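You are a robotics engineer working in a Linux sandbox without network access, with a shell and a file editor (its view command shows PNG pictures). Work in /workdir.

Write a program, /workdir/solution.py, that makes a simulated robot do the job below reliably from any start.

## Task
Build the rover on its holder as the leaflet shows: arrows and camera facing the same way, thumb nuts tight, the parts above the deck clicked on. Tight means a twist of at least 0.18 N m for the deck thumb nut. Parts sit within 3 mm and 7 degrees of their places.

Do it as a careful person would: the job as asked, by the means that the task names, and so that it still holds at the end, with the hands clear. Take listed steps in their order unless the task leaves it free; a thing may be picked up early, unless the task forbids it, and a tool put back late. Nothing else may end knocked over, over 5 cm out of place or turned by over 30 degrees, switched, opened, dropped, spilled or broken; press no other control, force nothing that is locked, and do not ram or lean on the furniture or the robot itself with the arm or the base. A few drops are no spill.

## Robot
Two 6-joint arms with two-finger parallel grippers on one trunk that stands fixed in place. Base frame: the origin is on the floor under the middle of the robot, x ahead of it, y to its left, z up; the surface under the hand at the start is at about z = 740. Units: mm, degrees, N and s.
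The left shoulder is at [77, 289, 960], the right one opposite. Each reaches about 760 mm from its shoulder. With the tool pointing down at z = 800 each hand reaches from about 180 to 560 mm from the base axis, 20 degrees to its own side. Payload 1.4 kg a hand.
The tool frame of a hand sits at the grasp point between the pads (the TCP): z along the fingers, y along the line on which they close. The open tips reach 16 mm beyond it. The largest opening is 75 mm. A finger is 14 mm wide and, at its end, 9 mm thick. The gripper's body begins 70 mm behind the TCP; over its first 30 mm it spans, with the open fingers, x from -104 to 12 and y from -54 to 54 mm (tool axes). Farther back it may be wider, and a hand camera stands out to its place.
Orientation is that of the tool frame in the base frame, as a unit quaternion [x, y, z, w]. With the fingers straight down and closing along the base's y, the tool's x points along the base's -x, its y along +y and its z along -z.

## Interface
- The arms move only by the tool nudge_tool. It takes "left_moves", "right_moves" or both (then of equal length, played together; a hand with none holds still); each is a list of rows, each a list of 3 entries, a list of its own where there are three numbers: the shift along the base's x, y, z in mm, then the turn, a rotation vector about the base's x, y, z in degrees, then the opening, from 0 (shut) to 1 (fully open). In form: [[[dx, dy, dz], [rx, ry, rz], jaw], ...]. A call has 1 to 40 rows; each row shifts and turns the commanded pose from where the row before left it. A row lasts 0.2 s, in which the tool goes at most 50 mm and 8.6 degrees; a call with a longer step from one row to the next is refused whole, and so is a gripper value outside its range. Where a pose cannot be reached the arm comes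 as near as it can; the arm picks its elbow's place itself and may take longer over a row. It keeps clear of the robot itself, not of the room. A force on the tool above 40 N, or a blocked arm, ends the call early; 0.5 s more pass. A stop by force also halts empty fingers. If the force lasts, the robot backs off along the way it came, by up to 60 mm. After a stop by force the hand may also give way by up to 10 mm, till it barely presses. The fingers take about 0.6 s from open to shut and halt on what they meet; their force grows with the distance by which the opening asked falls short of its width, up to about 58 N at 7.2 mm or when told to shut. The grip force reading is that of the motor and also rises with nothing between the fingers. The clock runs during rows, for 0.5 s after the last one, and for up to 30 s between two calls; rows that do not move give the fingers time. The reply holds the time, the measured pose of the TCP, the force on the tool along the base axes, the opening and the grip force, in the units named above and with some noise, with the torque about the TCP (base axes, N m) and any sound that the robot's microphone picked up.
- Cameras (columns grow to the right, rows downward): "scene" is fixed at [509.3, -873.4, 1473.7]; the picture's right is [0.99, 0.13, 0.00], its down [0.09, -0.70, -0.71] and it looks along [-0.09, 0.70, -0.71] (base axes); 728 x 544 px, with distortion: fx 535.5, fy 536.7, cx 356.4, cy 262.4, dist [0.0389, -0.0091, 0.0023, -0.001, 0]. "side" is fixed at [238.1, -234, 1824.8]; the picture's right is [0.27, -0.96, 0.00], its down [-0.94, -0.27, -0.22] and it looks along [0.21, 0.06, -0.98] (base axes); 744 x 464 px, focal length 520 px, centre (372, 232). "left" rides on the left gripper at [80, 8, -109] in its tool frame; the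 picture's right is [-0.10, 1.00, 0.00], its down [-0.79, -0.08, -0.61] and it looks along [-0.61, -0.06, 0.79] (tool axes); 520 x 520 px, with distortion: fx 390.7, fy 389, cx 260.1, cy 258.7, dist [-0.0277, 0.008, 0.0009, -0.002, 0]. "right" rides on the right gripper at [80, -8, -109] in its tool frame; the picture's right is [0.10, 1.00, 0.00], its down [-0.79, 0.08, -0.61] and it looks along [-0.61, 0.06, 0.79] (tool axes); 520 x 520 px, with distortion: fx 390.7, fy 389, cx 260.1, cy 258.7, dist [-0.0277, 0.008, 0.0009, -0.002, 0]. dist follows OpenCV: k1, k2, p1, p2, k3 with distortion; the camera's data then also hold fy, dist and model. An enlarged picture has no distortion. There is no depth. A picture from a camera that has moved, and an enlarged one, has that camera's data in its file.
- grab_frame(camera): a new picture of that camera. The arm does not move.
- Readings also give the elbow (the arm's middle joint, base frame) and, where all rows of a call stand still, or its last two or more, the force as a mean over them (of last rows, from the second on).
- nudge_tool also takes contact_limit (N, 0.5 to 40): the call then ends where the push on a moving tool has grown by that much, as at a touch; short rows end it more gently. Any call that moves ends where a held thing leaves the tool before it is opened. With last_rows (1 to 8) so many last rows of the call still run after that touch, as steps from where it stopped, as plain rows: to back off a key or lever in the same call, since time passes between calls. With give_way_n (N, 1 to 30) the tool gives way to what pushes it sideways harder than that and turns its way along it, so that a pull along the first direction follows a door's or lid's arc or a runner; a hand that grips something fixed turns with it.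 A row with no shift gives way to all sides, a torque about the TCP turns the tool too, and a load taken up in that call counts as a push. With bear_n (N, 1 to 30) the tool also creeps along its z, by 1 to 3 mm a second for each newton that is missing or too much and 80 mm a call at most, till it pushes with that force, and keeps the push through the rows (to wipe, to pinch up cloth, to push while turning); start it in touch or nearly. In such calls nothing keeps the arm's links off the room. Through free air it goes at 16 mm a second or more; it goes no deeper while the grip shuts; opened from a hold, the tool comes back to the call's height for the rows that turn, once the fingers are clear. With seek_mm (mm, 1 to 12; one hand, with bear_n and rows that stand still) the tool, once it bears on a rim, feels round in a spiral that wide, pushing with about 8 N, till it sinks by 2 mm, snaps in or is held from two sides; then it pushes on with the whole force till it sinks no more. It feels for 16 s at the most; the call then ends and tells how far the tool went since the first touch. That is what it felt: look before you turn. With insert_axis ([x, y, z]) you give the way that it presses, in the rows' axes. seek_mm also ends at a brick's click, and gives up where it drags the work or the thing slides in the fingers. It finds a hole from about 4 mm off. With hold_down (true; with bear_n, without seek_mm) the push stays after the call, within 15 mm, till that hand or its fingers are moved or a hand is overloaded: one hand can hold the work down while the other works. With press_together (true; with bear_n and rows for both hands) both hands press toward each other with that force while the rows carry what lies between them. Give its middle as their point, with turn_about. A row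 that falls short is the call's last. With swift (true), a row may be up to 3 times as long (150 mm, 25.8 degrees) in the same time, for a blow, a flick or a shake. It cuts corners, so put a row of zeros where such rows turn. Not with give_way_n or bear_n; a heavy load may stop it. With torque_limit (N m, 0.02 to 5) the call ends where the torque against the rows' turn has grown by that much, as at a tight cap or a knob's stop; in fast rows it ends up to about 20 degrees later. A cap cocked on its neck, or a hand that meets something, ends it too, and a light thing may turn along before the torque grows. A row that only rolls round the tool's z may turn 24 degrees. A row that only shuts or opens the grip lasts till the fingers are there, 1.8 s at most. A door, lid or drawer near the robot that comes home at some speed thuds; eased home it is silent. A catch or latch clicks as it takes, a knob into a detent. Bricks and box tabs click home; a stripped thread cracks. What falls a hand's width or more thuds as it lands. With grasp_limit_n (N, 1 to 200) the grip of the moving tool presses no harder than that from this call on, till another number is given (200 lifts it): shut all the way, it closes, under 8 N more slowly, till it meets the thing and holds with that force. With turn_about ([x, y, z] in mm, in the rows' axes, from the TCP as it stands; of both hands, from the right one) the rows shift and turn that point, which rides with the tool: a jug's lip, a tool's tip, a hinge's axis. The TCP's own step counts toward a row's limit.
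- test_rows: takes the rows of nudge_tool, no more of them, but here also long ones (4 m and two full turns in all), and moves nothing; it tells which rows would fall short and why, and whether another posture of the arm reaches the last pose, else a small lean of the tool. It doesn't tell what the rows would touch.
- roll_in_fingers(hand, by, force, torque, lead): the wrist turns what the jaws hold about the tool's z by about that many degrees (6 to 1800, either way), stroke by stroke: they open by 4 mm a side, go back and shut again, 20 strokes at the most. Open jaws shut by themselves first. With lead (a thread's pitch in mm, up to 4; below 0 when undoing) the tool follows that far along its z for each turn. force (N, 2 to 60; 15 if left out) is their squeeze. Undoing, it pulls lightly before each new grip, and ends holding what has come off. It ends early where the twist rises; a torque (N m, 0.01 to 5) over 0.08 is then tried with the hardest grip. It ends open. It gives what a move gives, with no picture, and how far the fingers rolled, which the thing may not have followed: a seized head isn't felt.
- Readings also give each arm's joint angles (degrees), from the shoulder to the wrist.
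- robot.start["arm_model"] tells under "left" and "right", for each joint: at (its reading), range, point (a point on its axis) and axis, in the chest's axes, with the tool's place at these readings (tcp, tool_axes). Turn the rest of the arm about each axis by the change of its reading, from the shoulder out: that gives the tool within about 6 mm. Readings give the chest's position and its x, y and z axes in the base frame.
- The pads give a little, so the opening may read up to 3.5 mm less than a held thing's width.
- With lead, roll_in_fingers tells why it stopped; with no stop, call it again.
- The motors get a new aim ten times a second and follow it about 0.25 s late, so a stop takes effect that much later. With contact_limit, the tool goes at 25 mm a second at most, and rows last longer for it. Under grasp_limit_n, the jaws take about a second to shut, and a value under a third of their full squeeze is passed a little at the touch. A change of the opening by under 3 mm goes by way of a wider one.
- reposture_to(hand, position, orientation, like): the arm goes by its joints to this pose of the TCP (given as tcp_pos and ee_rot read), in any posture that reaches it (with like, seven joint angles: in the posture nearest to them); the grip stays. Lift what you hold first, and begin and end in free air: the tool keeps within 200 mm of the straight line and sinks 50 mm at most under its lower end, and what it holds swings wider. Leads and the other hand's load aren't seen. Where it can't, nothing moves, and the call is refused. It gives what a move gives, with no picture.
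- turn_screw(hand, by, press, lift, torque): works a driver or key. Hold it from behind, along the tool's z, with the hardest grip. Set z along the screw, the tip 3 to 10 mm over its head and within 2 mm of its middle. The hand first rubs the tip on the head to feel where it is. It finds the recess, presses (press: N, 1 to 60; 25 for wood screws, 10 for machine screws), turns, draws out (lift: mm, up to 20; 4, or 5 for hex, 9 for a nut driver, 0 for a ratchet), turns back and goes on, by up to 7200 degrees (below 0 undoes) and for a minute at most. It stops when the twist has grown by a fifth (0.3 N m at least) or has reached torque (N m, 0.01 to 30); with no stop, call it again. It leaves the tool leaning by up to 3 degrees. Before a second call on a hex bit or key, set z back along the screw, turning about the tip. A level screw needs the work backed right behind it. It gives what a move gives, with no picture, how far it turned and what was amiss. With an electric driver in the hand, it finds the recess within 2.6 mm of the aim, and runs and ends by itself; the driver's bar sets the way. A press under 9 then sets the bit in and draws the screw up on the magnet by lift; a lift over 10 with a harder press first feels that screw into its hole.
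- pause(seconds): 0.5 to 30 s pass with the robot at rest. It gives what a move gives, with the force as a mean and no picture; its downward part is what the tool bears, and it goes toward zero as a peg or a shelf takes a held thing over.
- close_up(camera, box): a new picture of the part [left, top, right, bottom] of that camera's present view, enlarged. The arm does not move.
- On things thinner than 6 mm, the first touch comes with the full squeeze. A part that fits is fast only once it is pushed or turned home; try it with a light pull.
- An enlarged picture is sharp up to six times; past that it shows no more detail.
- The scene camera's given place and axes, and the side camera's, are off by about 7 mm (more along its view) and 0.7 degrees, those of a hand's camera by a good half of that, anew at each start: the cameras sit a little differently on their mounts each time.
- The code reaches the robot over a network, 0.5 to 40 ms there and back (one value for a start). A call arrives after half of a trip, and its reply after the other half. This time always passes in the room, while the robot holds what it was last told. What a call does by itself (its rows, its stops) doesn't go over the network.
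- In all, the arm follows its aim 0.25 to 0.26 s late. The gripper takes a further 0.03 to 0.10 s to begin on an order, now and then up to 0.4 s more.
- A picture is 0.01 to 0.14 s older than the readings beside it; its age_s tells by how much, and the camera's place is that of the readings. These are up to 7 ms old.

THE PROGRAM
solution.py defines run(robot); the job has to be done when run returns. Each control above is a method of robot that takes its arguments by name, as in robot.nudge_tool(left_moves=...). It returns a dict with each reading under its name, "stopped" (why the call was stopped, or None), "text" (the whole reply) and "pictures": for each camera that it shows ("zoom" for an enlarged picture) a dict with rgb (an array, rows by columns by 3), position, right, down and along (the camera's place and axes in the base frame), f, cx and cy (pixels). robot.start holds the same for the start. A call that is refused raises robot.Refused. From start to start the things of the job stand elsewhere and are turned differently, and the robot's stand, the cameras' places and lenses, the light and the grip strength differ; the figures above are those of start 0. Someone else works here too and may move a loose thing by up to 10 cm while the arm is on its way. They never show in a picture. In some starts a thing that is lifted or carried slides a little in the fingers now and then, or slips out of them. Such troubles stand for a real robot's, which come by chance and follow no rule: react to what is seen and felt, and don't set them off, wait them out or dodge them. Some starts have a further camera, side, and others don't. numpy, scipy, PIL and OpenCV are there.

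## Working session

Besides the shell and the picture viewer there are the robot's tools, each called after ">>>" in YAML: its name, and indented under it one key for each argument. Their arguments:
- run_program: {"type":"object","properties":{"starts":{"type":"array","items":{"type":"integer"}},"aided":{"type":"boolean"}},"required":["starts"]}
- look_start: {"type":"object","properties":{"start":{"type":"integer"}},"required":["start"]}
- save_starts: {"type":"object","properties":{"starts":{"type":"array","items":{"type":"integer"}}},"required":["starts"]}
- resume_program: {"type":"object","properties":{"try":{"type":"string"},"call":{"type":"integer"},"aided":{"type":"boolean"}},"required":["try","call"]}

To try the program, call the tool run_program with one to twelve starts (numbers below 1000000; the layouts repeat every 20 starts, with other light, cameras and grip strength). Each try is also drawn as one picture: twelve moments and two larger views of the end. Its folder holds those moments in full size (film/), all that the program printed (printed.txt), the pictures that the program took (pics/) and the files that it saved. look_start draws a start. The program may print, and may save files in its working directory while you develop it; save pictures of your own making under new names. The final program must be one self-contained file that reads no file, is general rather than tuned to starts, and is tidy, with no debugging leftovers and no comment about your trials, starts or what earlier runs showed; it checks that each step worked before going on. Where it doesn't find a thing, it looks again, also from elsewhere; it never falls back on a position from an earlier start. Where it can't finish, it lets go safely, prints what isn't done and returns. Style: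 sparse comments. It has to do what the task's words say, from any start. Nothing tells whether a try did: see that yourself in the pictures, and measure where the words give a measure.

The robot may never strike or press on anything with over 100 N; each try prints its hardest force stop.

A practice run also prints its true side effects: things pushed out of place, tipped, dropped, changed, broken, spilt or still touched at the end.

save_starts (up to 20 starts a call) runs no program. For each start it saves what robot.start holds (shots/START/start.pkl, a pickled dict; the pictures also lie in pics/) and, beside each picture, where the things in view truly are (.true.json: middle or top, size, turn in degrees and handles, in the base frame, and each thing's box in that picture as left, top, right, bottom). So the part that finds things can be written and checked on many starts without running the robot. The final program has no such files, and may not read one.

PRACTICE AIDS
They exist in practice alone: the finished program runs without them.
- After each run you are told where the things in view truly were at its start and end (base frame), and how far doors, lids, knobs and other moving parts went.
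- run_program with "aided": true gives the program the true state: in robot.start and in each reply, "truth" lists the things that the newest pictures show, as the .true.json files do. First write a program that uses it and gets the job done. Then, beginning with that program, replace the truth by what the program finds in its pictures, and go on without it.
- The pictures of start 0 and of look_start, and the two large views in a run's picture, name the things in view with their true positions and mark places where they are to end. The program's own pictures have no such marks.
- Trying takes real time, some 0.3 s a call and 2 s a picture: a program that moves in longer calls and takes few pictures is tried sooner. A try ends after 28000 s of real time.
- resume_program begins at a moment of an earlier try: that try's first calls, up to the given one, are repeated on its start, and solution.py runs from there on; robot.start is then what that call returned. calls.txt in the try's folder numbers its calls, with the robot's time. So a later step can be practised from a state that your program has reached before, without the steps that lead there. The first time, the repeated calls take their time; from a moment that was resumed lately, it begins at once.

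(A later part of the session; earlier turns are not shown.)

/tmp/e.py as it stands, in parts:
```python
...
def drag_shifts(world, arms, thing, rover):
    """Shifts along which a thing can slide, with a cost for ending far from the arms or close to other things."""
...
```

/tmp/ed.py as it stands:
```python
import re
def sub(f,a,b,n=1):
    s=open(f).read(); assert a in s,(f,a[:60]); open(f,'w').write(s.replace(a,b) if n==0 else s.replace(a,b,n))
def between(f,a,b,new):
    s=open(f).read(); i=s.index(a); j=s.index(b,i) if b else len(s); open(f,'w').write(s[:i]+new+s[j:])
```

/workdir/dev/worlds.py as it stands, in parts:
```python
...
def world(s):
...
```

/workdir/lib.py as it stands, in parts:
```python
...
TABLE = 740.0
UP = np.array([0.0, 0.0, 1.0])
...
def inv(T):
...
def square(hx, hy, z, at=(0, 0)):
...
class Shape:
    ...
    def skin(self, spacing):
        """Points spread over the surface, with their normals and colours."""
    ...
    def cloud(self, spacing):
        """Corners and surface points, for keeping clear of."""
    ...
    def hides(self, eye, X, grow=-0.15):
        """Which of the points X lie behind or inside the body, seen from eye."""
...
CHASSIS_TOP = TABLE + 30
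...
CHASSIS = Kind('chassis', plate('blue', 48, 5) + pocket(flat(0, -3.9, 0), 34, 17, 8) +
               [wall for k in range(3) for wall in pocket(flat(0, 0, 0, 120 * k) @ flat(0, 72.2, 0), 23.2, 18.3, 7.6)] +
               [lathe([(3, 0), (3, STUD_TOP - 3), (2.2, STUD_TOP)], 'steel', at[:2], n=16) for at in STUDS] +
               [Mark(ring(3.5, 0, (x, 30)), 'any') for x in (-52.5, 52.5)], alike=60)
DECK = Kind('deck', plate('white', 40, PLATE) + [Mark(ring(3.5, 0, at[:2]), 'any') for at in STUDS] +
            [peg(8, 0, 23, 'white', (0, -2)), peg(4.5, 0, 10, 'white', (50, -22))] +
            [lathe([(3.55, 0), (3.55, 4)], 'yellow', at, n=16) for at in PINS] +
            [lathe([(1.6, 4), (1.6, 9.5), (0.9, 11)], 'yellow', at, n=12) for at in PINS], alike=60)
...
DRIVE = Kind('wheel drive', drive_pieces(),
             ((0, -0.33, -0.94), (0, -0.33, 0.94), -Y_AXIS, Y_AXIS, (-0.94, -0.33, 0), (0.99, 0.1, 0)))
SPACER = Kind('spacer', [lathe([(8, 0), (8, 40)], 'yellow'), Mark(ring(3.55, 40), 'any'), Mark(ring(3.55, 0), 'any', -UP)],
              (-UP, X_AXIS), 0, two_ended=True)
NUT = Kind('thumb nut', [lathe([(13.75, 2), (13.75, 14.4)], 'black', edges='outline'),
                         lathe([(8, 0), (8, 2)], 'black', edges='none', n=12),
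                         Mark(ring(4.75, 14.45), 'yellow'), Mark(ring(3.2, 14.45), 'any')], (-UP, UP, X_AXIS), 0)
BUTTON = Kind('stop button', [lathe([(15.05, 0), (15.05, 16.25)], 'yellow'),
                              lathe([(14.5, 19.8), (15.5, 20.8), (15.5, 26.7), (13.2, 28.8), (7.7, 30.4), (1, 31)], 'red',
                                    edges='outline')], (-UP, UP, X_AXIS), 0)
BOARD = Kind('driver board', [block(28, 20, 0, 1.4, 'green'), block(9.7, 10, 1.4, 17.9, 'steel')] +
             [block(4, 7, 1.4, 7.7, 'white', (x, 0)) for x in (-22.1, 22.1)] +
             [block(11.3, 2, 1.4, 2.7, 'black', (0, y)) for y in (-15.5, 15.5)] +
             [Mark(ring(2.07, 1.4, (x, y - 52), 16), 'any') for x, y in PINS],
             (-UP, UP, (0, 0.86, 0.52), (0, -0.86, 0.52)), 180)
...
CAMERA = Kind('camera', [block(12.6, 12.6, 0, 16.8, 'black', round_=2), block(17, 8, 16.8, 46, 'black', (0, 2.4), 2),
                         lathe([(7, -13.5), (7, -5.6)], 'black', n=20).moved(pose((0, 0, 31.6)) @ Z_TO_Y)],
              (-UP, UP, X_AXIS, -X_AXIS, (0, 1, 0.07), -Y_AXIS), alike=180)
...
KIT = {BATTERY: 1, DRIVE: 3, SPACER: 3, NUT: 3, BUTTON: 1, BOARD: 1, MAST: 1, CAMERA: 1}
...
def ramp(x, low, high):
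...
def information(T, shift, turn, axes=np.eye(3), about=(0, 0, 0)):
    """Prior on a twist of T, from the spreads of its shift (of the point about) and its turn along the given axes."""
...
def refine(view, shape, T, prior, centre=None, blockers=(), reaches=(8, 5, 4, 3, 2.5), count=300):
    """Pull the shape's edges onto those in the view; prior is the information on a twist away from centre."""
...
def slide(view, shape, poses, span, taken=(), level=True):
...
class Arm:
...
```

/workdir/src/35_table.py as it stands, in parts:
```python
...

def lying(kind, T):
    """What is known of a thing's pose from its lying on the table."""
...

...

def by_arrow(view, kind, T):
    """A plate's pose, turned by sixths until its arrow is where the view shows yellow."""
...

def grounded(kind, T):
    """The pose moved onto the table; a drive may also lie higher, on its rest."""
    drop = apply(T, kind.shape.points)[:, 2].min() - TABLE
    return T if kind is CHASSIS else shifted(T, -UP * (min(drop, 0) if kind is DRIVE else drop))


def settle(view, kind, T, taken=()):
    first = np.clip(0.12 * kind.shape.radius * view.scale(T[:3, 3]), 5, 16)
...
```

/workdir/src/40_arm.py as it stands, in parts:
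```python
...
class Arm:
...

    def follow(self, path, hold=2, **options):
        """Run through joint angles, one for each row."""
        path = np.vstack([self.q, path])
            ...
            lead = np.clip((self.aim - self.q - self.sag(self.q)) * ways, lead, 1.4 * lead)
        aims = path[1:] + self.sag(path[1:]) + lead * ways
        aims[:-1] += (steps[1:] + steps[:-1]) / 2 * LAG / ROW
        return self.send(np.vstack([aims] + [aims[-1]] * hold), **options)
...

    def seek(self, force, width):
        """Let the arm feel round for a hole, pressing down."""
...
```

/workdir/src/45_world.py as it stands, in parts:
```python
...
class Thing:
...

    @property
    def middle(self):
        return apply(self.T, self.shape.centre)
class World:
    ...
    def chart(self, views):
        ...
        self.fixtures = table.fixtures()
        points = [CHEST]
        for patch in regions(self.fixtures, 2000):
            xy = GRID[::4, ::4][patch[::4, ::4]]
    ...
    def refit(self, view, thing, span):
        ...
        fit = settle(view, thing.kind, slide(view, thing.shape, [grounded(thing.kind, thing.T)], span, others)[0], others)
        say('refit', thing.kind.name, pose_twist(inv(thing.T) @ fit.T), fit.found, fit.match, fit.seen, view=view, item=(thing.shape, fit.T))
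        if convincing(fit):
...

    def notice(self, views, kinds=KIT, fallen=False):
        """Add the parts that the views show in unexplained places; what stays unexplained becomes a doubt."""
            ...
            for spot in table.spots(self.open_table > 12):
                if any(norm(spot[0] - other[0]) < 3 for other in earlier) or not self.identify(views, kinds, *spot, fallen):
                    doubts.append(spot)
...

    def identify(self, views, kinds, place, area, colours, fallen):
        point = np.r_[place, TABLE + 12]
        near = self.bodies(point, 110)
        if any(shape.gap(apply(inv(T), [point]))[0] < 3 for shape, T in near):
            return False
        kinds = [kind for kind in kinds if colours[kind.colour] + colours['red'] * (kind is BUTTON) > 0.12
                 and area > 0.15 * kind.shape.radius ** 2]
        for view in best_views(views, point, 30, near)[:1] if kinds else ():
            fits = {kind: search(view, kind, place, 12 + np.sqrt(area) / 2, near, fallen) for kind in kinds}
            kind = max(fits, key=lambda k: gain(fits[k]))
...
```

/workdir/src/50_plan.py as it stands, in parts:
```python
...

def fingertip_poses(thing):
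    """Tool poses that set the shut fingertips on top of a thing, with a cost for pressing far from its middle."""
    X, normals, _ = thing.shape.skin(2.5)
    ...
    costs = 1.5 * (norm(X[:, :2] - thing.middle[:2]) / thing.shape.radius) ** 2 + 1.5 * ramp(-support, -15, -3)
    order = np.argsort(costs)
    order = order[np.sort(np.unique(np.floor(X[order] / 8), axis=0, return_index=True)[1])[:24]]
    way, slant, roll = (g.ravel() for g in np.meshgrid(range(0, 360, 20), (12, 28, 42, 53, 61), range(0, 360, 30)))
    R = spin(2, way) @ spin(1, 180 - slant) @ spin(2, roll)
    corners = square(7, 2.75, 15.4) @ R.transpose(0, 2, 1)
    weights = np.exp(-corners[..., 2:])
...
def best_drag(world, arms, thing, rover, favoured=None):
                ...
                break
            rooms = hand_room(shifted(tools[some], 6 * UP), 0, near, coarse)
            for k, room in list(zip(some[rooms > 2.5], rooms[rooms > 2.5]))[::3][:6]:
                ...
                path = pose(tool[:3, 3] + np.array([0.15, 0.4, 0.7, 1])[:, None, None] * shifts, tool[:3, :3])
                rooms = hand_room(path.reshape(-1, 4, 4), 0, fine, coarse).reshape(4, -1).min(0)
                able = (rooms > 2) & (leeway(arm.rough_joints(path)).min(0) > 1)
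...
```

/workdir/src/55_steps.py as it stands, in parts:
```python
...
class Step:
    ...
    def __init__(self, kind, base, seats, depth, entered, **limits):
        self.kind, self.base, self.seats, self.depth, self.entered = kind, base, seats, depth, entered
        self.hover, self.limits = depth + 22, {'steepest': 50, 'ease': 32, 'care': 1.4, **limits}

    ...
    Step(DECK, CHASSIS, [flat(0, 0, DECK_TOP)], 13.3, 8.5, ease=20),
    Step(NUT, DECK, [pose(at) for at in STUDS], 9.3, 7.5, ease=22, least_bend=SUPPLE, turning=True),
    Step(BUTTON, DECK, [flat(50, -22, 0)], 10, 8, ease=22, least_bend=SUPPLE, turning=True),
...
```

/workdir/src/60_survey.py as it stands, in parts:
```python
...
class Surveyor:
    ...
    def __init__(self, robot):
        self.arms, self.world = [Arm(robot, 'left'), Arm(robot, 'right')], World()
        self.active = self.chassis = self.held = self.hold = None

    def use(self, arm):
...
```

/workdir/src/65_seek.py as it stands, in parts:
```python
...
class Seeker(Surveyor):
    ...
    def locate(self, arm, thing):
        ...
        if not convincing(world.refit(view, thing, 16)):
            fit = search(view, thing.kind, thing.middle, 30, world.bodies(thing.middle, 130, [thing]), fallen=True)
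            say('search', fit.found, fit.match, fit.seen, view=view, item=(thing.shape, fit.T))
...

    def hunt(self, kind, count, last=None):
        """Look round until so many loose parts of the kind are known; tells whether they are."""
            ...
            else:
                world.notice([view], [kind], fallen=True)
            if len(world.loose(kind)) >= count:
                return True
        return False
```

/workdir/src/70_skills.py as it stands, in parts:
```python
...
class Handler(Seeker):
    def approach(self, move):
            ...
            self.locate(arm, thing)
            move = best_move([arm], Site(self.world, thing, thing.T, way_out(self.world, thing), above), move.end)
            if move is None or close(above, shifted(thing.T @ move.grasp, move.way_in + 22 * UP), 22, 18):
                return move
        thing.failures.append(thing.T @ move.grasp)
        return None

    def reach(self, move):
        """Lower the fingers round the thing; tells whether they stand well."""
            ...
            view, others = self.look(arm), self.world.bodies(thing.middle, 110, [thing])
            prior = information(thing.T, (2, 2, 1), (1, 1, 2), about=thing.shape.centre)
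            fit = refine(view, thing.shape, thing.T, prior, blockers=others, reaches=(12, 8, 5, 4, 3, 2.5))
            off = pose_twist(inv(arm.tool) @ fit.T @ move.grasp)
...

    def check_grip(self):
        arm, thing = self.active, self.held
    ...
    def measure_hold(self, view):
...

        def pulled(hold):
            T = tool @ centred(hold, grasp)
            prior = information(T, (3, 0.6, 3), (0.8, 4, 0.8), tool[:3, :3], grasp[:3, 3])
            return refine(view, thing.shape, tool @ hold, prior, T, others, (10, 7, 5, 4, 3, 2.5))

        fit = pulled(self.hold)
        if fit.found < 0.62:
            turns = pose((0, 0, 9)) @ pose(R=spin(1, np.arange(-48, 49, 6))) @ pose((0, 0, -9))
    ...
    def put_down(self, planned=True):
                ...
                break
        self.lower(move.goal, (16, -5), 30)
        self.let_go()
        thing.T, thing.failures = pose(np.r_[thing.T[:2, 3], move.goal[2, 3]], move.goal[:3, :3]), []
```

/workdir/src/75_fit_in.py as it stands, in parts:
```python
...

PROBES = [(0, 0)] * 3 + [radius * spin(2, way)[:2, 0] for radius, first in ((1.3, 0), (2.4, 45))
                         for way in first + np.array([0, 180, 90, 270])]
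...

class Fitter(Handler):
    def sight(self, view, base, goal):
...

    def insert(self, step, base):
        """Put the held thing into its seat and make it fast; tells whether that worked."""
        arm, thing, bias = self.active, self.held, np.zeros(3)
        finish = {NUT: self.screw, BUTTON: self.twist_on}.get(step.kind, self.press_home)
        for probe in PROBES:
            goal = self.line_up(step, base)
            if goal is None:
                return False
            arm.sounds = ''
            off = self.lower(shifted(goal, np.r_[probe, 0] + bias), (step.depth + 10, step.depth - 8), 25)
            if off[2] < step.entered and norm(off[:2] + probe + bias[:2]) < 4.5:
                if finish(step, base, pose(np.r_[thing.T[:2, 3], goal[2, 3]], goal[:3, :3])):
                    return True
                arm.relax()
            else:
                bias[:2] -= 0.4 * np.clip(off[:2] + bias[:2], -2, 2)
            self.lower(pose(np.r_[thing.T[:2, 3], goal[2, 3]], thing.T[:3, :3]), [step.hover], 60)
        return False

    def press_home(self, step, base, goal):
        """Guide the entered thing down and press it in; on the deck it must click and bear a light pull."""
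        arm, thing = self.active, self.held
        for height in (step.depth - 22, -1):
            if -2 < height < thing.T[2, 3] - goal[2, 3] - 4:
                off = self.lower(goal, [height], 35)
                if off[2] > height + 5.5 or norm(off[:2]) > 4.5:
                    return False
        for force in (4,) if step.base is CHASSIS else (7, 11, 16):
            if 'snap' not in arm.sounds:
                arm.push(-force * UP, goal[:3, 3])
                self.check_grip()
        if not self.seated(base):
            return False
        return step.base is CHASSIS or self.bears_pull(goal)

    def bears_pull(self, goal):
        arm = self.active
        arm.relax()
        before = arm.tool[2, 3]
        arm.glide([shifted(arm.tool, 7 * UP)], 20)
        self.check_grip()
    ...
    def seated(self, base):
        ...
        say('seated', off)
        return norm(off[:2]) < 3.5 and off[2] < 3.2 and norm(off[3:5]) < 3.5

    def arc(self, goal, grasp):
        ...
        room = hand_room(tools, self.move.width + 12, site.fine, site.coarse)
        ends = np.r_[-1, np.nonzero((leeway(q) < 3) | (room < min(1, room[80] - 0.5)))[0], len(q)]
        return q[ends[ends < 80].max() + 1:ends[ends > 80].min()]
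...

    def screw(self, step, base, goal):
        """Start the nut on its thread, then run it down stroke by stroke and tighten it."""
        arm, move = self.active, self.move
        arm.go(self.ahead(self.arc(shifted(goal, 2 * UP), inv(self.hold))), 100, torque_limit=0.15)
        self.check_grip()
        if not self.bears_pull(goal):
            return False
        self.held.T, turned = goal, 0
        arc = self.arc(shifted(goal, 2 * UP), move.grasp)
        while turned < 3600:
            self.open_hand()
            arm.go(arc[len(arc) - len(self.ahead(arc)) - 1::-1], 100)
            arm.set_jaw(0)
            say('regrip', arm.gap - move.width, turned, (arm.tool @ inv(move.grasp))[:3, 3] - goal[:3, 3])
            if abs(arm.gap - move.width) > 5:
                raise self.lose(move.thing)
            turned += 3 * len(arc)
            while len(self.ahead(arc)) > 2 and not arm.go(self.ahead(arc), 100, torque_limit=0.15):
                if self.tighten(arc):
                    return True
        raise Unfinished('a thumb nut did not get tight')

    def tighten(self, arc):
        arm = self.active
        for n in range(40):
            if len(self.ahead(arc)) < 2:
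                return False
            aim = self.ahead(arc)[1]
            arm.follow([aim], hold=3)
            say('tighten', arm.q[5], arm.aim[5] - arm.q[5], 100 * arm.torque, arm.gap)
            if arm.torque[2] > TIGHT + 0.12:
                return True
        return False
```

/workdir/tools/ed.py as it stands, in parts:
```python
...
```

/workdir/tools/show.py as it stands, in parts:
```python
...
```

```bash
cd /workdir; cat > dev/t.py <<'E'
from harness import *
sys.path.insert(0,'dev'); from worlds import world
for s,kind,at in [(11,BOARD,(342,-167)),(18,BOARD,(303,-216))]:
    b=world(s); w=b.world; th=min(w.loose(kind),key=lambda t:norm(t.middle[:2]-at)); out=[]
    print(s,pose_twist(inv(b.chassis.T)@th.T),on_map(w.open_table,th.middle),th.middle, b.chassis.T[:3,3])
    sh,c=drag_shifts(w,b.arms,th,b.chassis.T); print(len(sh),sh[np.argsort(c)[:3]],np.sort(c)[:3])
    tools,pr=fingertip_poses(th); print(apply(inv(th.T),apply(tools[::1080],[[0,0,15.4]])[:,0]).round().tolist())
    fine, coarse = w.points(th.middle, 190, 5, [th]), w.points(th.middle, 460, 12, [th]); near = np.vstack([fine[norm(fine - th.middle) < 110], apply(th.T, th.shape.cloud(4))])
    for arm in b.arms:
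        costs=pr+effort(arm,tools,22,ease=60); o=np.argsort(costs)[:np.isfinite(costs).sum()]
        r=np.concatenate([hand_room(shifted(tools[x],6*UP),0,near,coarse) for x in np.array_split(o,1+len(o)//200)])
        print(arm.name,len(o),(r>2.5).sum(),np.nonzero(r>2.5)[0][:5],r.max())
E
./py dev/t.py; ./py tools/show.py 033_start11 $(ls runs/033_start11/views | sed 's/.pkl//' | sort -n | head -1) >/dev/null 2>&1; ls shots/11/pics shots/18/pics | head -20
```

```text
11 [ 34.05 -99.83 -29.94  -0.12  -0.03 108.25] 81.0 [ 341.58 -167.31  749.01] [ 440.25 -130.05  770.  ]
61 [[-40.   -69.28   0.  ]
 [-20.71 -77.27   0.  ]
 [ -0.   -80.     0.  ]] [-1.   -0.81 -0.57]
[[7.0, -1.0, 19.0], [5.0, -4.0, 19.0], [9.0, -3.0, 19.0], [7.0, -7.0, 19.0], [0.0, 1.0, 19.0], [18.0, -6.0, 3.0], [-2.0, -3.0, 19.0], [6.0, 11.0, 4.0], [0.0, -15.0, 3.0], [-4.0, 8.0, 3.0], [10.0, -16.0, 4.0], [4.0, 13.0, 4.0], [18.0, -11.0, 3.0], [-8.0, 5.0, 3.0], [12.0, 12.0, 4.0], [20.0, 6.0, 3.0], [19.0, 6.0, 3.0], [-7.0, -12.0, 3.0], [-4.0, 11.0, 3.0], [-0.0, -19.0, 4.0], [-9.0, 1.0, 3.0], [23.0, -8.0, 3.0], [22.0, -11.0, 3.0], [-8.0, -15.0, 3.0]]
left 6097 0 [] 1.0
right 13342 0 [] 1.0
18 [  40.8   -91.81  -29.84    0.12    0.47 -167.22] 81.0 [ 303.47 -216.04  749.11] [ 395.55 -175.74  770.  ]
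62 [[-40.   -69.28   0.  ]
 [-20.71 -77.27   0.  ]
 [ -0.   -80.     0.  ]] [-0.93 -0.76 -0.53]
[[0.0, -5.0, 19.0], [-2.0, -8.0, 19.0], [-2.0, -4.0, 19.0], [2.0, -7.0, 19.0], [5.0, -13.0, 19.0], [11.0, -9.0, 3.0], [7.0, -8.0, 19.0], [0.0, -20.0, 3.0], [-11.0, 4.0, 3.0], [-7.0, -19.0, 3.0], [4.0, -19.0, 3.0], [3.0, -16.0, 19.0], [-0.0, 9.0, 4.0], [-15.0, 1.0, 3.0], [5.0, 9.0, 4.0], [13.0, 2.0, 3.0], [-14.0, -16.0, 3.0], [3.0, 10.0, 4.0], [15.0, -10.0, 3.0], [-3.0, -23.0, 4.0], [-9.0, -2.0, 19.0], [14.0, -13.0, 3.0], [-16.0, 4.0, 3.0], [-7.0, -22.0, 4.0]]
left 4858 0 [] 1.0
right 14818 0 [] 0.0
shots/11/pics:
000_left.json
000_left.png
000_left.true.json
000_right.json
000_right.png
000_right.true.json
000_scene.json
000_scene.png
000_scene.true.json
000_side.json
000_side.png
000_side.true.json

shots/18/pics:
000_left.json
000_left.png
000_left.true.json
000_right.json
000_right.png
```

```bash
cd /workdir; cat > /tmp/e.py <<'E'
from ed import *
F='src/50_plan.py'
sub(F,"square(7, 2.75, 15.4)","square(7, 7, 16)")
sub(F,"shifted(tools[some], 6 * UP), 0, near","shifted(tools[some], 6.5 * UP), 0, near")
sub(F,"rooms = hand_room(path.reshape(-1, 4, 4), 0,","rooms = hand_room(shifted(path, 4 * UP).reshape(-1, 4, 4), 0,")
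E
./py /tmp/e.py;  cat > dev/t.py <<'E'
from harness import *
sys.path.insert(0,'dev'); from worlds import world
for s,kind,at in [(11,BOARD,(342,-167)),(12,BOARD,(562,-94)),(18,BOARD,(303,-216)),(10,NUT,(774,150))]:
    b=world(s); w=b.world; th=min(w.loose(kind),key=lambda t:norm(t.middle[:2]-at)); out=[]
    for n in range(4):
        t0=time.time()
        if takeable(w,b.arms,th): out.append('OK'); break
        r=best_drag(w,b.arms,th,b.chassis.T)
        if not r: out.append(f'NONE {time.time()-t0:.0f}s'); break
        arm,tool,way,sh=r; out.append(f'{arm.name[0]} slant {angle(tool[:3,2],-UP):.0f} q{arm.rough_joints(tool).round()} at {apply(inv(th.T),apply(tool,[0,0,15.4])).round()} sh {sh[:2].round()} {time.time()-t0:.0f}s'); th.T=shifted(th.T,sh)
    print(s,kind.name,out,flush=True)
E
./py dev/t.py
```

```text
11 driver board ['NONE 5s']
12 driver board ['r slant 12 q[ 21.  61.  62.  45.  95. 106.] at [ 5. -4. 20.] sh [ 21. -77.] 7s', 'OK']
18 driver board ['NONE 3s']
10 thumb nut ['l slant 61 q[ 12.  88.  39.  -4. 100.  95.] at [-3.  2. 21.] sh [-13.  48.] 1s', 'l slant 61 q[ 10.  84.  43.  -3.  81. -65.] at [ 5. -3. 23.] sh [-22.  12.] 1s', 'l slant 53 q[ 6. 79. 47.  6. 94. 63.] at [ 5.  3. 22.] sh [-69.  40.] 1s', 'OK']
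```

```bash
cd /workdir; cat > dev/t.py <<'E'
from harness import *
sys.path.insert(0,'dev'); from worlds import world
for s,kind,at in [(11,BOARD,(342,-167)),(18,BOARD,(303,-216))]:
    b=world(s); w=b.world; th=min(w.loose(kind),key=lambda t:norm(t.middle[:2]-at)); out=[]
    tools,pr=fingertip_poses(th)
    fine, coarse = w.points(th.middle, 190, 5, [th]), w.points(th.middle, 460, 12, [th]); own=apply(th.T, th.shape.cloud(4)); near = fine[norm(fine - th.middle) < 110]
    far=np.array([[0,0,2000.]])
    arm=b.arms[1]
    costs=pr+effort(arm,tools,22,ease=60); o=np.argsort(costs)[:np.isfinite(costs).sum()]
    R={}
    for name,(f,c) in dict(none=(far,far),own=(own,far),near=(near,far),body=(far,coarse)).items():
        R[name]=r=np.concatenate([hand_room(shifted(tools[x],6.5*UP),0,f,c) for x in np.array_split(o,1+len(o)//200)])
        print(s,name,len(o),(r>2.5).sum(),r.max())
    m=np.min(list(R.values()),0)
    for k in np.argsort(-m)[:5]: print({n:round(float(R[n][k]),1) for n in R},apply(inv(th.T),apply(tools[o[k]],[0,0,16])).round(),tools[o[k]][:3,2],costs[o[k]].round(1),k)
E
./py dev/t.py
```

```text
11 none 13377 10130 15.0
11 own 13377 2745 7.6157732009887695
11 near 13377 316 7.0
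11 body 13377 4630 15.0
{'none': 15.0, 'own': 5.8, 'near': 2.0, 'body': 15.0} [-1.  9. 24.] [ 0.33  0.58 -0.74] 0.5 6088
{'none': 15.0, 'own': 5.4, 'near': 2.0, 'body': 9.4} [-3.  8. 26.] [ 0.4   0.69 -0.6 ] 0.8 8986
{'none': 9.3, 'own': 5.1, 'near': 2.0, 'body': 4.5} [-3.  8. 26.] [ 0.44  0.76 -0.48] 1.1 11256
{'none': 15.0, 'own': 6.7, 'near': 2.0, 'body': 4.4} [-15.   3.  22.] [-0.44  0.16 -0.88] 0.4 3690
{'none': 15.0, 'own': 6.7, 'near': 2.0, 'body': 5.5} [-11.   7.  19.] [-0.2   0.07 -0.98] 0.1 655
18 none 14852 10679 15.0
18 own 14852 3916 8.246211051940918
18 near 14852 0 2.0
18 body 14852 4057 15.0
{'none': 15.0, 'own': 6.0, 'near': 0.0, 'body': 14.4} [ 9. -9. 24.] [ 0.51  0.43 -0.74] 0.8 9640
{'none': 6.7, 'own': 0.0, 'near': 0.0, 'body': 3.4} [21. -6.  6.] [ 0.12  0.66 -0.74] 0.8 9689
{'none': 7.3, 'own': 0.0, 'near': 0.0, 'body': 7.3} [24. -4.  8.] [ 0.12  0.66 -0.74] 0.8 9688
{'none': 6.8, 'own': 0.0, 'near': 0.0, 'body': 6.8} [22. -9.  8.] [ 0.12  0.66 -0.74] 0.8 9687
{'none': 8.0, 'own': 0.0, 'near': 0.0, 'body': 1.0} [11. -5.  6.] [ 0.33 -0.58 -0.74] 0.8 9684
```

```bash
cd /workdir; cat > /tmp/e.py <<'E'
from ed import *
F='src/50_plan.py'
between(F,"def fingertip_poses(thing):","    order = np.argsort(costs)\n",'''def fingertip_poses(thing, others):
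    """Tool poses that set the shut fingertips on top of a thing, with a cost for pressing far from its middle."""
    X, normals, _ = thing.shape.skin(2.5)
    X = X[(normals @ thing.T[2, :3] > 0.75) & ~thing.shape.hides(apply(inv(thing.T), thing.middle + 500 * UP), X)]
    X = apply(thing.T, X)
    support = (norm((X[:, None] - X) * [1, 1, 2]) < 6).sum(1)
    beside = np.where(others[:, 2] > X[:, 2:], norm(X[:, None, :2] - others[:, :2]), 20).min(1, initial=20)
    costs = (1.5 * (norm(X[:, :2] - thing.middle[:2]) / thing.shape.radius) ** 2 + 1.5 * ramp(-support, -15, -3) +
             3 * ramp(-beside, -10, -3))
''')
sub(F,"fingertip_poses(thing)\n","fingertip_poses(thing, fine)\n")
E
./py /tmp/e.py;  cat > dev/t.py <<'E'
from harness import *
sys.path.insert(0,'dev'); from worlds import world
for s,kind,at in [(11,BOARD,(342,-167)),(12,BOARD,(562,-94)),(18,BOARD,(303,-216))]:
    b=world(s); w=b.world; th=min(w.loose(kind),key=lambda t:norm(t.middle[:2]-at)); out=[]
    for n in range(4):
        t0=time.time()
        if takeable(w,b.arms,th): out.append('OK'); break
        r=best_drag(w,b.arms,th,b.chassis.T)
        if not r: out.append(f'NONE {time.time()-t0:.0f}s'); break
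        arm,tool,way,sh=r; out.append(f'{arm.name[0]} slant {angle(tool[:3,2],-UP):.0f} q{arm.rough_joints(tool).round()} at {apply(inv(th.T),apply(tool,[0,0,15.4])).round()} sh {sh[:2].round()} {time.time()-t0:.0f}s'); th.T=shifted(th.T,sh)
    print(s,kind.name,out,flush=True)
E
./py dev/t.py
```

```text
11 driver board ['r slant 12 q[ 11.  32. 124.  34.  79. 104.] at [-23.   6.  10.] sh [-40. -69.] 5s', 'OK']
12 driver board ['r slant 12 q[ 21.  61.  62.  45.  95. 106.] at [ 5. -4. 20.] sh [ 21. -77.] 7s', 'OK']
18 driver board ['r slant 12 q[  6.  27. 130.  33.  96.  89.] at [-26.  20.   4.] sh [-40. -69.] 2s', 'OK']
```

```bash
cd /workdir; cat > /tmp/e.py <<'E'
from ed import *
# ---- table: floors, grounding, turns
T='src/35_table.py'
between(T,"def lying(kind, T):","def by_arrow(",'''def clearance(kind, T):
    return apply(T, kind.shape.points)[:, 2].min() - TABLE


def lying(kind, T):
    """What is known of a thing's pose from its lying on the table."""
    loose = kind is DRIVE or T[2, 2] < 0.99 or kind is not CHASSIS and clearance(kind, T) > 12
    return information(T, (8, 8, 6 if loose else 2.5), (10, 10, 12) if loose else (1, 1, 12), about=kind.shape.centre)


def postures(kind, place, fallen, floor):
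    """Lists of poses in which a thing may lie at a place, the likeliest list first."""
    def turned(down, lift=0.0):
        period = kind.period if abs(down[2]) == 1 else 360
        yaws = np.arange(0, period or 1, 6 if kind.shape.radius > 80 else 15)
        return [shifted(kind.resting(unit(down), *place[:2], yaw), (floor - TABLE + lift) * UP) for yaw in yaws]

    yield turned(kind.downs[0], CHASSIS_TOP - 5 - TABLE if kind is CHASSIS else 0)
    if kind is DRIVE:
        yield [T for x in (-0.5, 0, 0.5) for y in (-0.65, -0.3, 0.05) for T in turned([x, y, -1.01], 3)]
    if fallen:
        yield from map(turned, kind.downs[1:])


def search(view, kind, place, span, taken=(), fallen=False, floor=TABLE):
    """The best Fit of a thing of this kind that lies within span mm of a place."""
    best = None
    for poses in postures(kind, place, fallen, floor):
        fits = [settle(view, kind, T, taken) for T in slide(view, kind.shape, poses, span, taken)[:2 + len(poses) // 70]]
        best = max(fits + [best] * bool(best), key=lambda fit: fit.score)
        if kind is DRIVE and (best.score < 0.2 or best.score > 0.72) and not fallen:
            break
    return right_way_round(view, kind, best, taken)


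def right_way_round(view, kind, fit, taken):
    """The best of the Fits that a thing which looks much alike from several sides allows."""
    turns = range(kind.alike, 360, kind.alike) if kind.alike else ()
    fit = max([fit] + [settle(view, kind, fit.T @ flat(0, 0, 0, yaw), taken) for yaw in turns], key=lambda f: f.score)
    return settle(view, kind, by_arrow(view, kind, fit.T), taken) if kind in (CHASSIS, DECK) else fit


''')
between(T,"def grounded(kind, T):","def settle(",'''def grounded(kind, T):
    """The pose moved onto the table, unless it seems to lie on something else."""
    drop = clearance(kind, T)
    return T if drop > (0 if kind is DRIVE else 9) else shifted(T, -drop * UP)


''')
W='src/45_world.py'
sub(W,"""        say('refit', thing""","""        if thing.kind in (CAMERA, DECK) and thing.loose:
            fit = right_way_round(view, thing.kind, fit, others)
        say('refit', thing""")
sub(W,"    def identify(self,",'''    def notice_aloft(self, view, kind, plate):
        """Add a part of this kind that has fallen on a plate of the rover."""
        top = plate.T[2, 3]
        others = [(t.shape, t.T) for t in self.things if t.middle[2] > top and t is not plate]
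        share = Map([view], others, top + 10).share[kind.colour]
        for patch in regions((share > 0.5) & (norm(GRID - plate.T[:2, 3]) < 125), 70)[:4]:
            fits = [search(view, kind, GRID[patch].mean(0), 12 + kind.shape.radius / 2, others, True, top + lift) for lift in (2, 22)]
            fit = max(fits, key=lambda f: f.score)
            say('aloft', kind.name, fit.T[:3, 3], fit.T[2, :3], fit.found, fit.match, fit.seen, view=view, item=(kind.shape, fit.T))
            if convincing(fit) and not self.occupied(apply(fit.T, kind.shape.centre), [plate]):
                return self.add(kind, fit)
        return None

    def occupied(self, point, without=()):
        return any(shape.gap(apply(inv(T), [point]))[0] < 3 for shape, T in self.bodies(point, 5, without))

    def identify(self,''')
sub(W,"        if any(shape.gap(apply(inv(T), [point]))[0] < 3 for shape, T in near):\n","        if self.occupied(point):\n")
sub(W,"        points = [CHEST]\n","""        points = [CHEST] + [ring(76, TABLE + z, t.T[:2, 3], 90) for t in self.things if t.kind is CHASSIS for z in (3, 10)]\n""")

# ---- arm: force while following
A='src/40_arm.py'
sub(A,'''    def follow(self, path, hold=2, **options):
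        """Run through joint angles, one for each row."""''','''    def follow(self, path, hold=2, extra=0.0, **options):
        """Run through joint angles, one for each row; extra are torques to be added."""''')
sub(A,"aims = path[1:] + self.sag(path[1:]) + lead * ways\n","aims = path[1:] + self.sag(path[1:]) + lead * ways + extra / STIFFNESS\n")
sub(A,'''    def seek(self, force, width):''','''    def rub(self, tools, point, force):
        """Slide through the poses, one for each row, pressing a point of the hand down."""
        q = self.joints_for(tools, self.strain())
        along = unit(np.gradient(tools[:, :3, 3], axis=0))
        return self.follow(q, 1, joint_torques(self.side, q, force * (0.4 * along - UP)[:, None], point))

    def seek(self, force, width):''')

# ---- seeking
S='src/65_seek.py'
sub(S,"fit = search(view, thing.kind, thing.middle, 30, world.bodies(thing.middle, 130, [thing]), fallen=True)",
 "floor = TABLE + max(clearance(thing.kind, grounded(thing.kind, thing.T)), 0)\n            fit = search(view, thing.kind, thing.middle, 30, world.bodies(thing.middle, 130, [thing]), True, floor)")
sub(S,"""            else:
                world.notice([view], [kind], fallen=True)
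""","""            else:
                world.notice([view], fallen=[kind])
                if dropped and len(world.loose(kind)) < count:
                    world.notice_aloft(view, kind, self.fitted.get((DECK, 0), self.chassis))
""")
sub(S,"def hunt(self, kind, count, last=None):","def hunt(self, kind, count, last=None, dropped=True):")
sub(W,"def notice(self, views, kinds=KIT, fallen=False):","def notice(self, views, fallen=()):")
sub(W,"self.identify(views, kinds, *spot, fallen)","self.identify(views, *spot, fallen)")
sub(W,"def identify(self, views, kinds, place,","def identify(self, views, place,")
sub(W,"kinds = [kind for kind in kinds if colours","kinds = [kind for kind in KIT if colours")
sub(W,"np.sqrt(area) / 2, near, fallen)","np.sqrt(area) / 2, near, kind in fallen)")
sub('src/60_survey.py',"        self.active = self.chassis = self.held = self.hold = None","        self.active = self.chassis = self.held = self.hold = None\n        self.fitted = {}")

# ---- skills
K='src/70_skills.py'
sub(K,"""            prior = information(thing.T, (2, 2, 1), (1, 1, 2), about=thing.shape.centre)
            fit = refine(view, thing.shape, thing.T, prior, blockers=others, reaches=(12, 8, 5, 4, 3, 2.5))""",
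"""            prior = information(thing.T, (3, 3, 0.5 if thing.kind is not DRIVE else 1), (1, 1, 2), about=thing.shape.centre)
            fit = refine(view, thing.shape, thing.T, prior, grounded(thing.kind, thing.T), others, (12, 8, 5, 4, 3, 2.5))""")
sub(K,"""        thing.failures.append(thing.T @ move.grasp)
        return None

    def reach""","""        thing.fail(above if move is None else thing.T @ move.grasp)
        return None

    def reach""")
sub(K,"""            move = best_move([arm], Site(self.world, thing, thing.T, way_out(self.world, thing), above), move.end)
            if move is None or close(above, shifted(thing.T @ move.grasp, move.way_in + 22 * UP), 22, 18):
                return move
        thing.fail(above if move is None else thing.T @ move.grasp)
""","""            better = best_move([arm], Site(self.world, thing, thing.T, way_out(self.world, thing), above), move.end)
            if better is None:
                break
            move = better
            if close(above, shifted(thing.T @ move.grasp, move.way_in + 22 * UP), 22, 18):
                return move
        thing.fail(thing.T @ move.grasp)
""")
sub(K,"        thing.failures.append(thing.T @ move.grasp)\n        arm.glide","        thing.fail(thing.T @ move.grasp)\n        arm.glide")
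sub(W,'''    @property
    def middle(self):''','''    def fail(self, tool):
        """Note a pose of the tool at which taking it failed."""
        self.failures.append(tool)
        self.misses += 1

    @property
    def middle(self):''')
sub(K,"    def check_grip(self):",'''    def drag(self, thing):
        """Draw a thing that no hand can take into the open; tells whether there was a way to."""
        plan = best_drag(self.world, self.arms, thing, self.chassis.T)
        for _ in range(3):
            if plan is None:
                return False
            arm, tool, way_in, shift = plan
            self.use(arm)
            arm.jaw, above = 0.0, shifted(tool, way_in + 14 * UP)
            say('== drag', thing.kind.name, thing.middle, arm.name, arm.rough_joints(tool), shift, arm.robot.t)
            self.travel(arm, arm.nearest_joints(above[None])[0])
            self.locate(arm, thing)
            plan = best_drag(self.world, [arm], thing, self.chassis.T, tool)
            if plan and close(above, shifted(plan[1], plan[2] + 14 * UP), 25, 20):
                break
        else:
            return False
        arm, tool, way_in, shift = plan
        arm.glide([shifted(tool, share * way_in) for share in (1, 0.4)], 40)
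        arm.glide([shifted(tool, -6 * UP)], 20)
        say('pressed', arm.tool[:3, 3] - tool[:3, 3], view=self.look(arm), item=(thing.shape, thing.T))
        path = np.linspace(0, 1, 2 + int(norm(shift) / 5))[1:, None] * shift
        arm.rub(pose(arm.tool[:3, 3] + path, tool[:3, :3]), apply(tool, [0, 0, 16]), 3.5)
        moved = (arm.tool[:3, 3] - tool[:3, 3]) * [1, 1, 0]
        say('dragged', arm.tool[:3, 3] - tool[:3, 3], shift)
        arm.glide([shifted(arm.tool, way_in), shifted(arm.tool, way_in + 14 * UP)])
        thing.T, thing.failures, thing.misses = shifted(thing.T, moved), thing.failures + [tool], 0
        self.locate(arm, thing)
        return True

    def check_grip(self):''')
sub(K,'''        def pulled(hold):
            T = tool @ centred(hold, grasp)
            prior = information(T, (3, 0.6, 3), (0.8, 4, 0.8), tool[:3, :3], grasp[:3, 3])
            return refine(view, thing.shape, tool @ hold, prior, T, others, (10, 7, 5, 4, 3, 2.5))

        fit = pulled(self.hold)
''','''        def pulled(hold, sideways=3.0):
            T, across = tool @ centred(hold, grasp), unit(np.cross(tool[:3, 1], UP))
            axes = np.c_[across, tool[:3, 1], np.cross(across, tool[:3, 1])]
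            prior = information(T, (sideways, 0.6, 3), (0.8, 4, 0.8), axes, apply(grasp, [0, 0, 9]))
            return refine(view, thing.shape, tool @ hold, prior, T, others, (10, 7, 5, 4, 3, 2.5))

        fit = pulled(self.hold, 0.4 if thing.shape.radius < 30 else 3)
''')
sub(K,"self.lower(move.goal, (16, -5), 30)","self.lower(move.goal, (16, -7), 30)")
sub(K,"        thing.T, thing.failures = pose(np.r_[thing.T[:2, 3], move.goal[2, 3]], move.goal[:3, :3]), []","        thing.T, thing.misses = pose(np.r_[thing.T[:2, 3], move.goal[2, 3]], move.goal[:3, :3]), 0")

# ---- fitting
I='src/75_fit_in.py'
between(I,"PROBES =","class Fitter","TIGHT = 0.34\n\n\n")
between(I,"    def insert(self","    def press_home(",'''    def insert(self, step, base):
        """Put the held thing into its seat and make it fast; tells whether that worked."""
        arm, thing = self.active, self.held
        finish = {NUT: self.screw, BUTTON: self.twist_on}.get(step.kind, self.press_home)
        for attempt in range(5):
            goal = self.line_up(step, base)
            if goal is None:
                return False
            arm.sounds = ''
            off = self.lower(shifted(goal, OFFSET(step, attempt)), (step.depth + 10, step.depth - 8), 25)
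            rim = off[2] - step.depth
            entered = off[2] < step.entered and norm(off[:2]) < 4.5
            if not entered and rim < 7:
                entered = self.feel_for_hole(step, goal) or step.kind is NUT
            if entered and finish(step, base, pose(np.r_[thing.T[:2, 3], goal[2, 3]], goal[:3, :3])):
                return True
            arm.relax()
            self.lower(pose(np.r_[thing.T[:2, 3], goal[2, 3]], thing.T[:3, :3]), [step.hover], 60)
            if abs(rim) < 5 and thing.shape.radius < 30:
                self.hold = inv(arm.tool) @ shifted(thing.T, self.misjudged(0.7 * rim))
        return False

    def misjudged(self, height):
        """Where the held thing really is if it touches so much too high: the camera errs along its line of sight."""
        sight = self.held.middle - (self.active.tool @ self.active.camera)[:3, 3]
        return -height * sight / min(sight[2], -0.5 * norm(sight))

    def feel_for_hole(self, step, goal):
        """Slide the held thing round on the rim in a widening spiral; tells whether it dropped in."""
        arm, thing = self.active, self.held
        rim = thing.T[2, 3]
        if BUILTIN(step):
            arm.seek(6, 4)
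            self.check_grip()
            say('   seek', thing.T[:3, 3] - goal[:3, 3], rim - goal[2, 3])
            return thing.T[2, 3] < rim - step.drop
        middle = goal[:3, 3] - self.misjudged(np.clip(rim - goal[2, 3] - step.depth, -4, 4) / 2) * (thing.shape.radius < 30)
        for turns in np.arange(0, 3, 0.5)[:, None] + np.linspace(0, 0.5, 7)[1:]:
            points = np.r_[middle[:2], rim] + spin(2, -360 * turns)[:, :, 0] * (0.8 + 1.3 * turns[:, None])
            arm.rub(pose(points, goal[:3, :3]) @ inv(self.hold), middle, 3.0)
            self.check_grip()
            say('   rub', thing.T[:3, 3] - goal[:3, 3], points[-1] - goal[:3, 3])
            if thing.T[2, 3] < rim - step.drop:
                return True
        return False

''')
sub(I,"        return norm(off[:2]) < 3.5 and off[2] < 3.2 and norm(off[3:5]) < 3.5","        return norm(off[:2]) < 6 and off[2] < (8 if self.held.kind is SPACER else 3.2) and norm(off[3:5]) < 4")
sub(I,"(leeway(q) < 3) | (room","(leeway(q) < 3) | (q[:, 2] < SUPPLE - 3) | (room")
between(I,"    def screw(self",None,'''    def screw(self, step, base, goal):
        """Start the nut on its thread, then run it down stroke by stroke and tighten it."""
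        arm, move = self.active, self.move
        stroke = arm.paced(self.ahead(self.arc(self.held.T, inv(self.hold))), 90)
        arm.follow(stroke, 2, joint_torques(arm.side, stroke, -3 * UP, goal[:3, 3]), torque_limit=0.15)
        self.check_grip()
        say('started', self.held.T[:3, 3] - goal[:3, 3], len(stroke))
        if not self.bears_pull(goal):
            return False
        goal = pose(np.r_[self.held.T[:2, 3], goal[2, 3]], goal[:3, :3])
        self.held.T, turned = goal, 0
        arc = self.arc(shifted(goal, 2 * UP), move.grasp)
        while turned < 3600:
            self.open_hand()
            arm.refresh(250)
            arm.go(arc[len(arc) - len(self.ahead(arc)) - 1::-1], 100)
            arm.set_jaw(0)
            say('regrip', arm.gap - move.width, turned, (arm.tool @ inv(move.grasp))[:3, 3] - goal[:3, 3])
            if abs(arm.gap - move.width) > 5:
                self.let_go()
                raise self.lose(move.thing)
            turned += 3 * len(arc)
            while len(self.ahead(arc)) > 2 and not arm.go(self.ahead(arc), 100 if turned < 1800 else 70, torque_limit=0.1):
                if self.tighten(arc):
                    return True
            say('stroke', 100 * arm.torque)
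        raise Unfinished('a thumb nut did not get tight')

    def tighten(self, arc):
        """Turn on in small steps while the nut resists; tells whether it is tight."""
        arm = self.active
        for count, q in enumerate(self.ahead(arc)):
            arm.follow([q], hold=3)
            say('tighten', arm.q[5], arm.aim[5] - arm.q[5], 100 * arm.torque, arm.gap)
            if arm.torque[2] > TIGHT:
                return True
            if count > 2 and arm.torque[2] < 0.12:
                break
        return False


''')
P='src/55_steps.py'
sub(P,"        self.hover, self.limits =","        self.drop = min(depth - entered, 3)\n        self.hover, self.limits =")
sub(P,"9.3, 7.5, ease=22","9.3, 7.8, ease=22")
E
./py /tmp/e.py; cat > src/80_main.py <<'E'
# ---------------------------------------------------------------- the job

class Job(Fitter):
    def base_of(self, step):
        return self.chassis if step.base is CHASSIS else self.fitted[step.base, 0]

    def open_seats(self, step):
        return {k: self.base_of(step).T @ seat for k, seat in enumerate(step.seats) if (step.kind, k) not in self.fitted}

    def foresee(self, step):
        """The parts as they will sit by the time of a step, and that step's seats."""
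        bases, parts = {CHASSIS: self.chassis.T}, []
        for earlier in STEPS:
            seats = bases[earlier.base] @ np.array(earlier.seats)
            if earlier is step:
                return parts, seats
            bases[earlier.kind] = seats[0]
            parts += [Thing(earlier.kind, T) for T in seats]

    def set_aside(self, thing):
        """Bring a thing to a place where the rover will not be in the way; tells whether there was a way to."""
        step = next(step for step in STEPS if step.kind is thing.kind)
        parts, seats = self.foresee(step)
        later, start = self.world.changed([], parts), Site(self.world, thing, thing.T, way_out(self.world, thing))
        move = thing.misses < 3 and staged_move(later, self.arms, thing, start, step.site(later, thing, seats[0]), self.chassis.T)
        if not move:
            return self.drag(thing)
        say('== aside', thing.kind.name, thing.middle, move.arm.name, move.cost, move.goal[:3, 3], self.arms[0].robot.t)
        if self.take(move):
            self.put_down()
        return True

    def make_room(self, step):
        """Find a step's parts, and bring out those that the growing rover would put beyond the hands."""
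        world, kinds = self.world, [earlier.kind for earlier in STEPS[:STEPS.index(step)]]
        for _ in range(7):
            checkpoint(self, step)
            self.gather(step, dropped=False)
            later = world.changed([t for t in world.things if t.loose and t.kind in kinds], self.foresee(step)[0])
            hemmed = [t for t in world.loose(step.kind) if norm(t.middle - self.chassis.middle) < NEAR and not takeable(later, self.arms, t)]
            try:
                if not any(map(self.set_aside, hemmed)):
                    return
            except Lost as lost:
                self.recover(*lost.args)

    def gather(self, step, dropped=True):
        count = sum((step.kind, k) not in self.fitted for k in range(len(step.seats)))
        if len(self.world.loose(step.kind)) < count and not self.hunt(step.kind, count, dropped=dropped):
            if not self.world.loose(step.kind):
                raise Unfinished(f'a {step.kind.name} was not found')

    def recover(self, thing):
        say('LOST', thing.kind.name, thing.middle)
        count = KIT.get(thing.kind, 1) - sum(kind is thing.kind for kind, _ in self.fitted)
        if len(self.world.loose(thing.kind)) < count:
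            self.hunt(thing.kind, len(self.world.loose(thing.kind)) + 1, thing.middle)

    def free(self, things):
        """Change the place of one of the things, or else of a neighbour that may be in the way."""
        neighbours = [other for thing in things for other in self.world.near(thing.middle, 60, things) if other.loose]
        if not any(map(self.drag, things)) and not any(map(self.set_aside, neighbours)):
            raise Unfinished(f'a {things[0].kind.name} lies where no hand can take it')

    def count_in(self, step, thing, k):
        thing.T, thing.loose, self.fitted[step.kind, k] = self.open_seats(step)[k], False, thing

    def advance(self, step):
        """Fit one part, or at least bring it where it can be fitted from."""
        self.gather(step)
        world, base, seats, things = self.world, self.base_of(step), self.open_seats(step), self.world.loose(step.kind)
        for thing, k in itertools.product(things, seats if step.base is CHASSIS else ()):
            if any(close(seats[k], thing.T @ twin, 6, 8) for twin in step.kind.twins):
                return self.count_in(step, thing, k)
        move, k = choose(world, self.arms, step, things, seats, self.chassis.T)
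        if move is None or move.thing.misses > 2:
            return self.free(things if move is None else [move.thing])
        thing = move.thing
        say('==', step.kind.name, thing.middle, move.arm.name, 'seat', k, move.cost, angle((thing.T @ move.grasp)[:3, 2], -UP), angle((move.goal @ move.grasp)[:3, 2], -UP), self.arms[0].robot.t)
        if step.kind is DECK and k is not None:
            self.rehearse(step, base, move)
        if not self.take(move):
            return None
        if k is None:
            return self.put_down()
        if self.insert(step, base):
            self.let_go()
            return self.count_in(step, thing, k)
        thing.failures.append(self.move.goal @ self.move.grasp)
        return self.put_down(planned=False)

    def carry_out(self, step):
        for _ in range(10 + 6 * len(step.seats)):
            checkpoint(self, step)
            if not self.open_seats(step):
                return
            try:
                self.advance(step)
            except Lost as lost:
                self.recover(*lost.args)
        raise Unfinished(f'the {step.kind.name} could not be fitted')

    def build(self):
        for step in STEPS[1:]:
            self.make_room(step)
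        for step in STEPS:
            self.carry_out(step)
E
cat >> tools/harness.py <<'E'
lib.NEAR=260; lib.OFFSET=lambda step,attempt:np.zeros(3); lib.BUILTIN=lambda step:False
E
tools/build.sh; ./py -c "import harness" ; grep -n "^def ring" -A4 src/20_shape.py
```

```text
40:def ring(r, z, at=(0, 0), n=32):
41-    a = np.arange(n) * 2 * np.pi / n
42-    r = r / np.sqrt(np.cos(np.pi / n))
43-    return np.c_[at[0] + r * np.cos(a), at[1] + r * np.sin(a), np.full(n, float(z))]
44-
```

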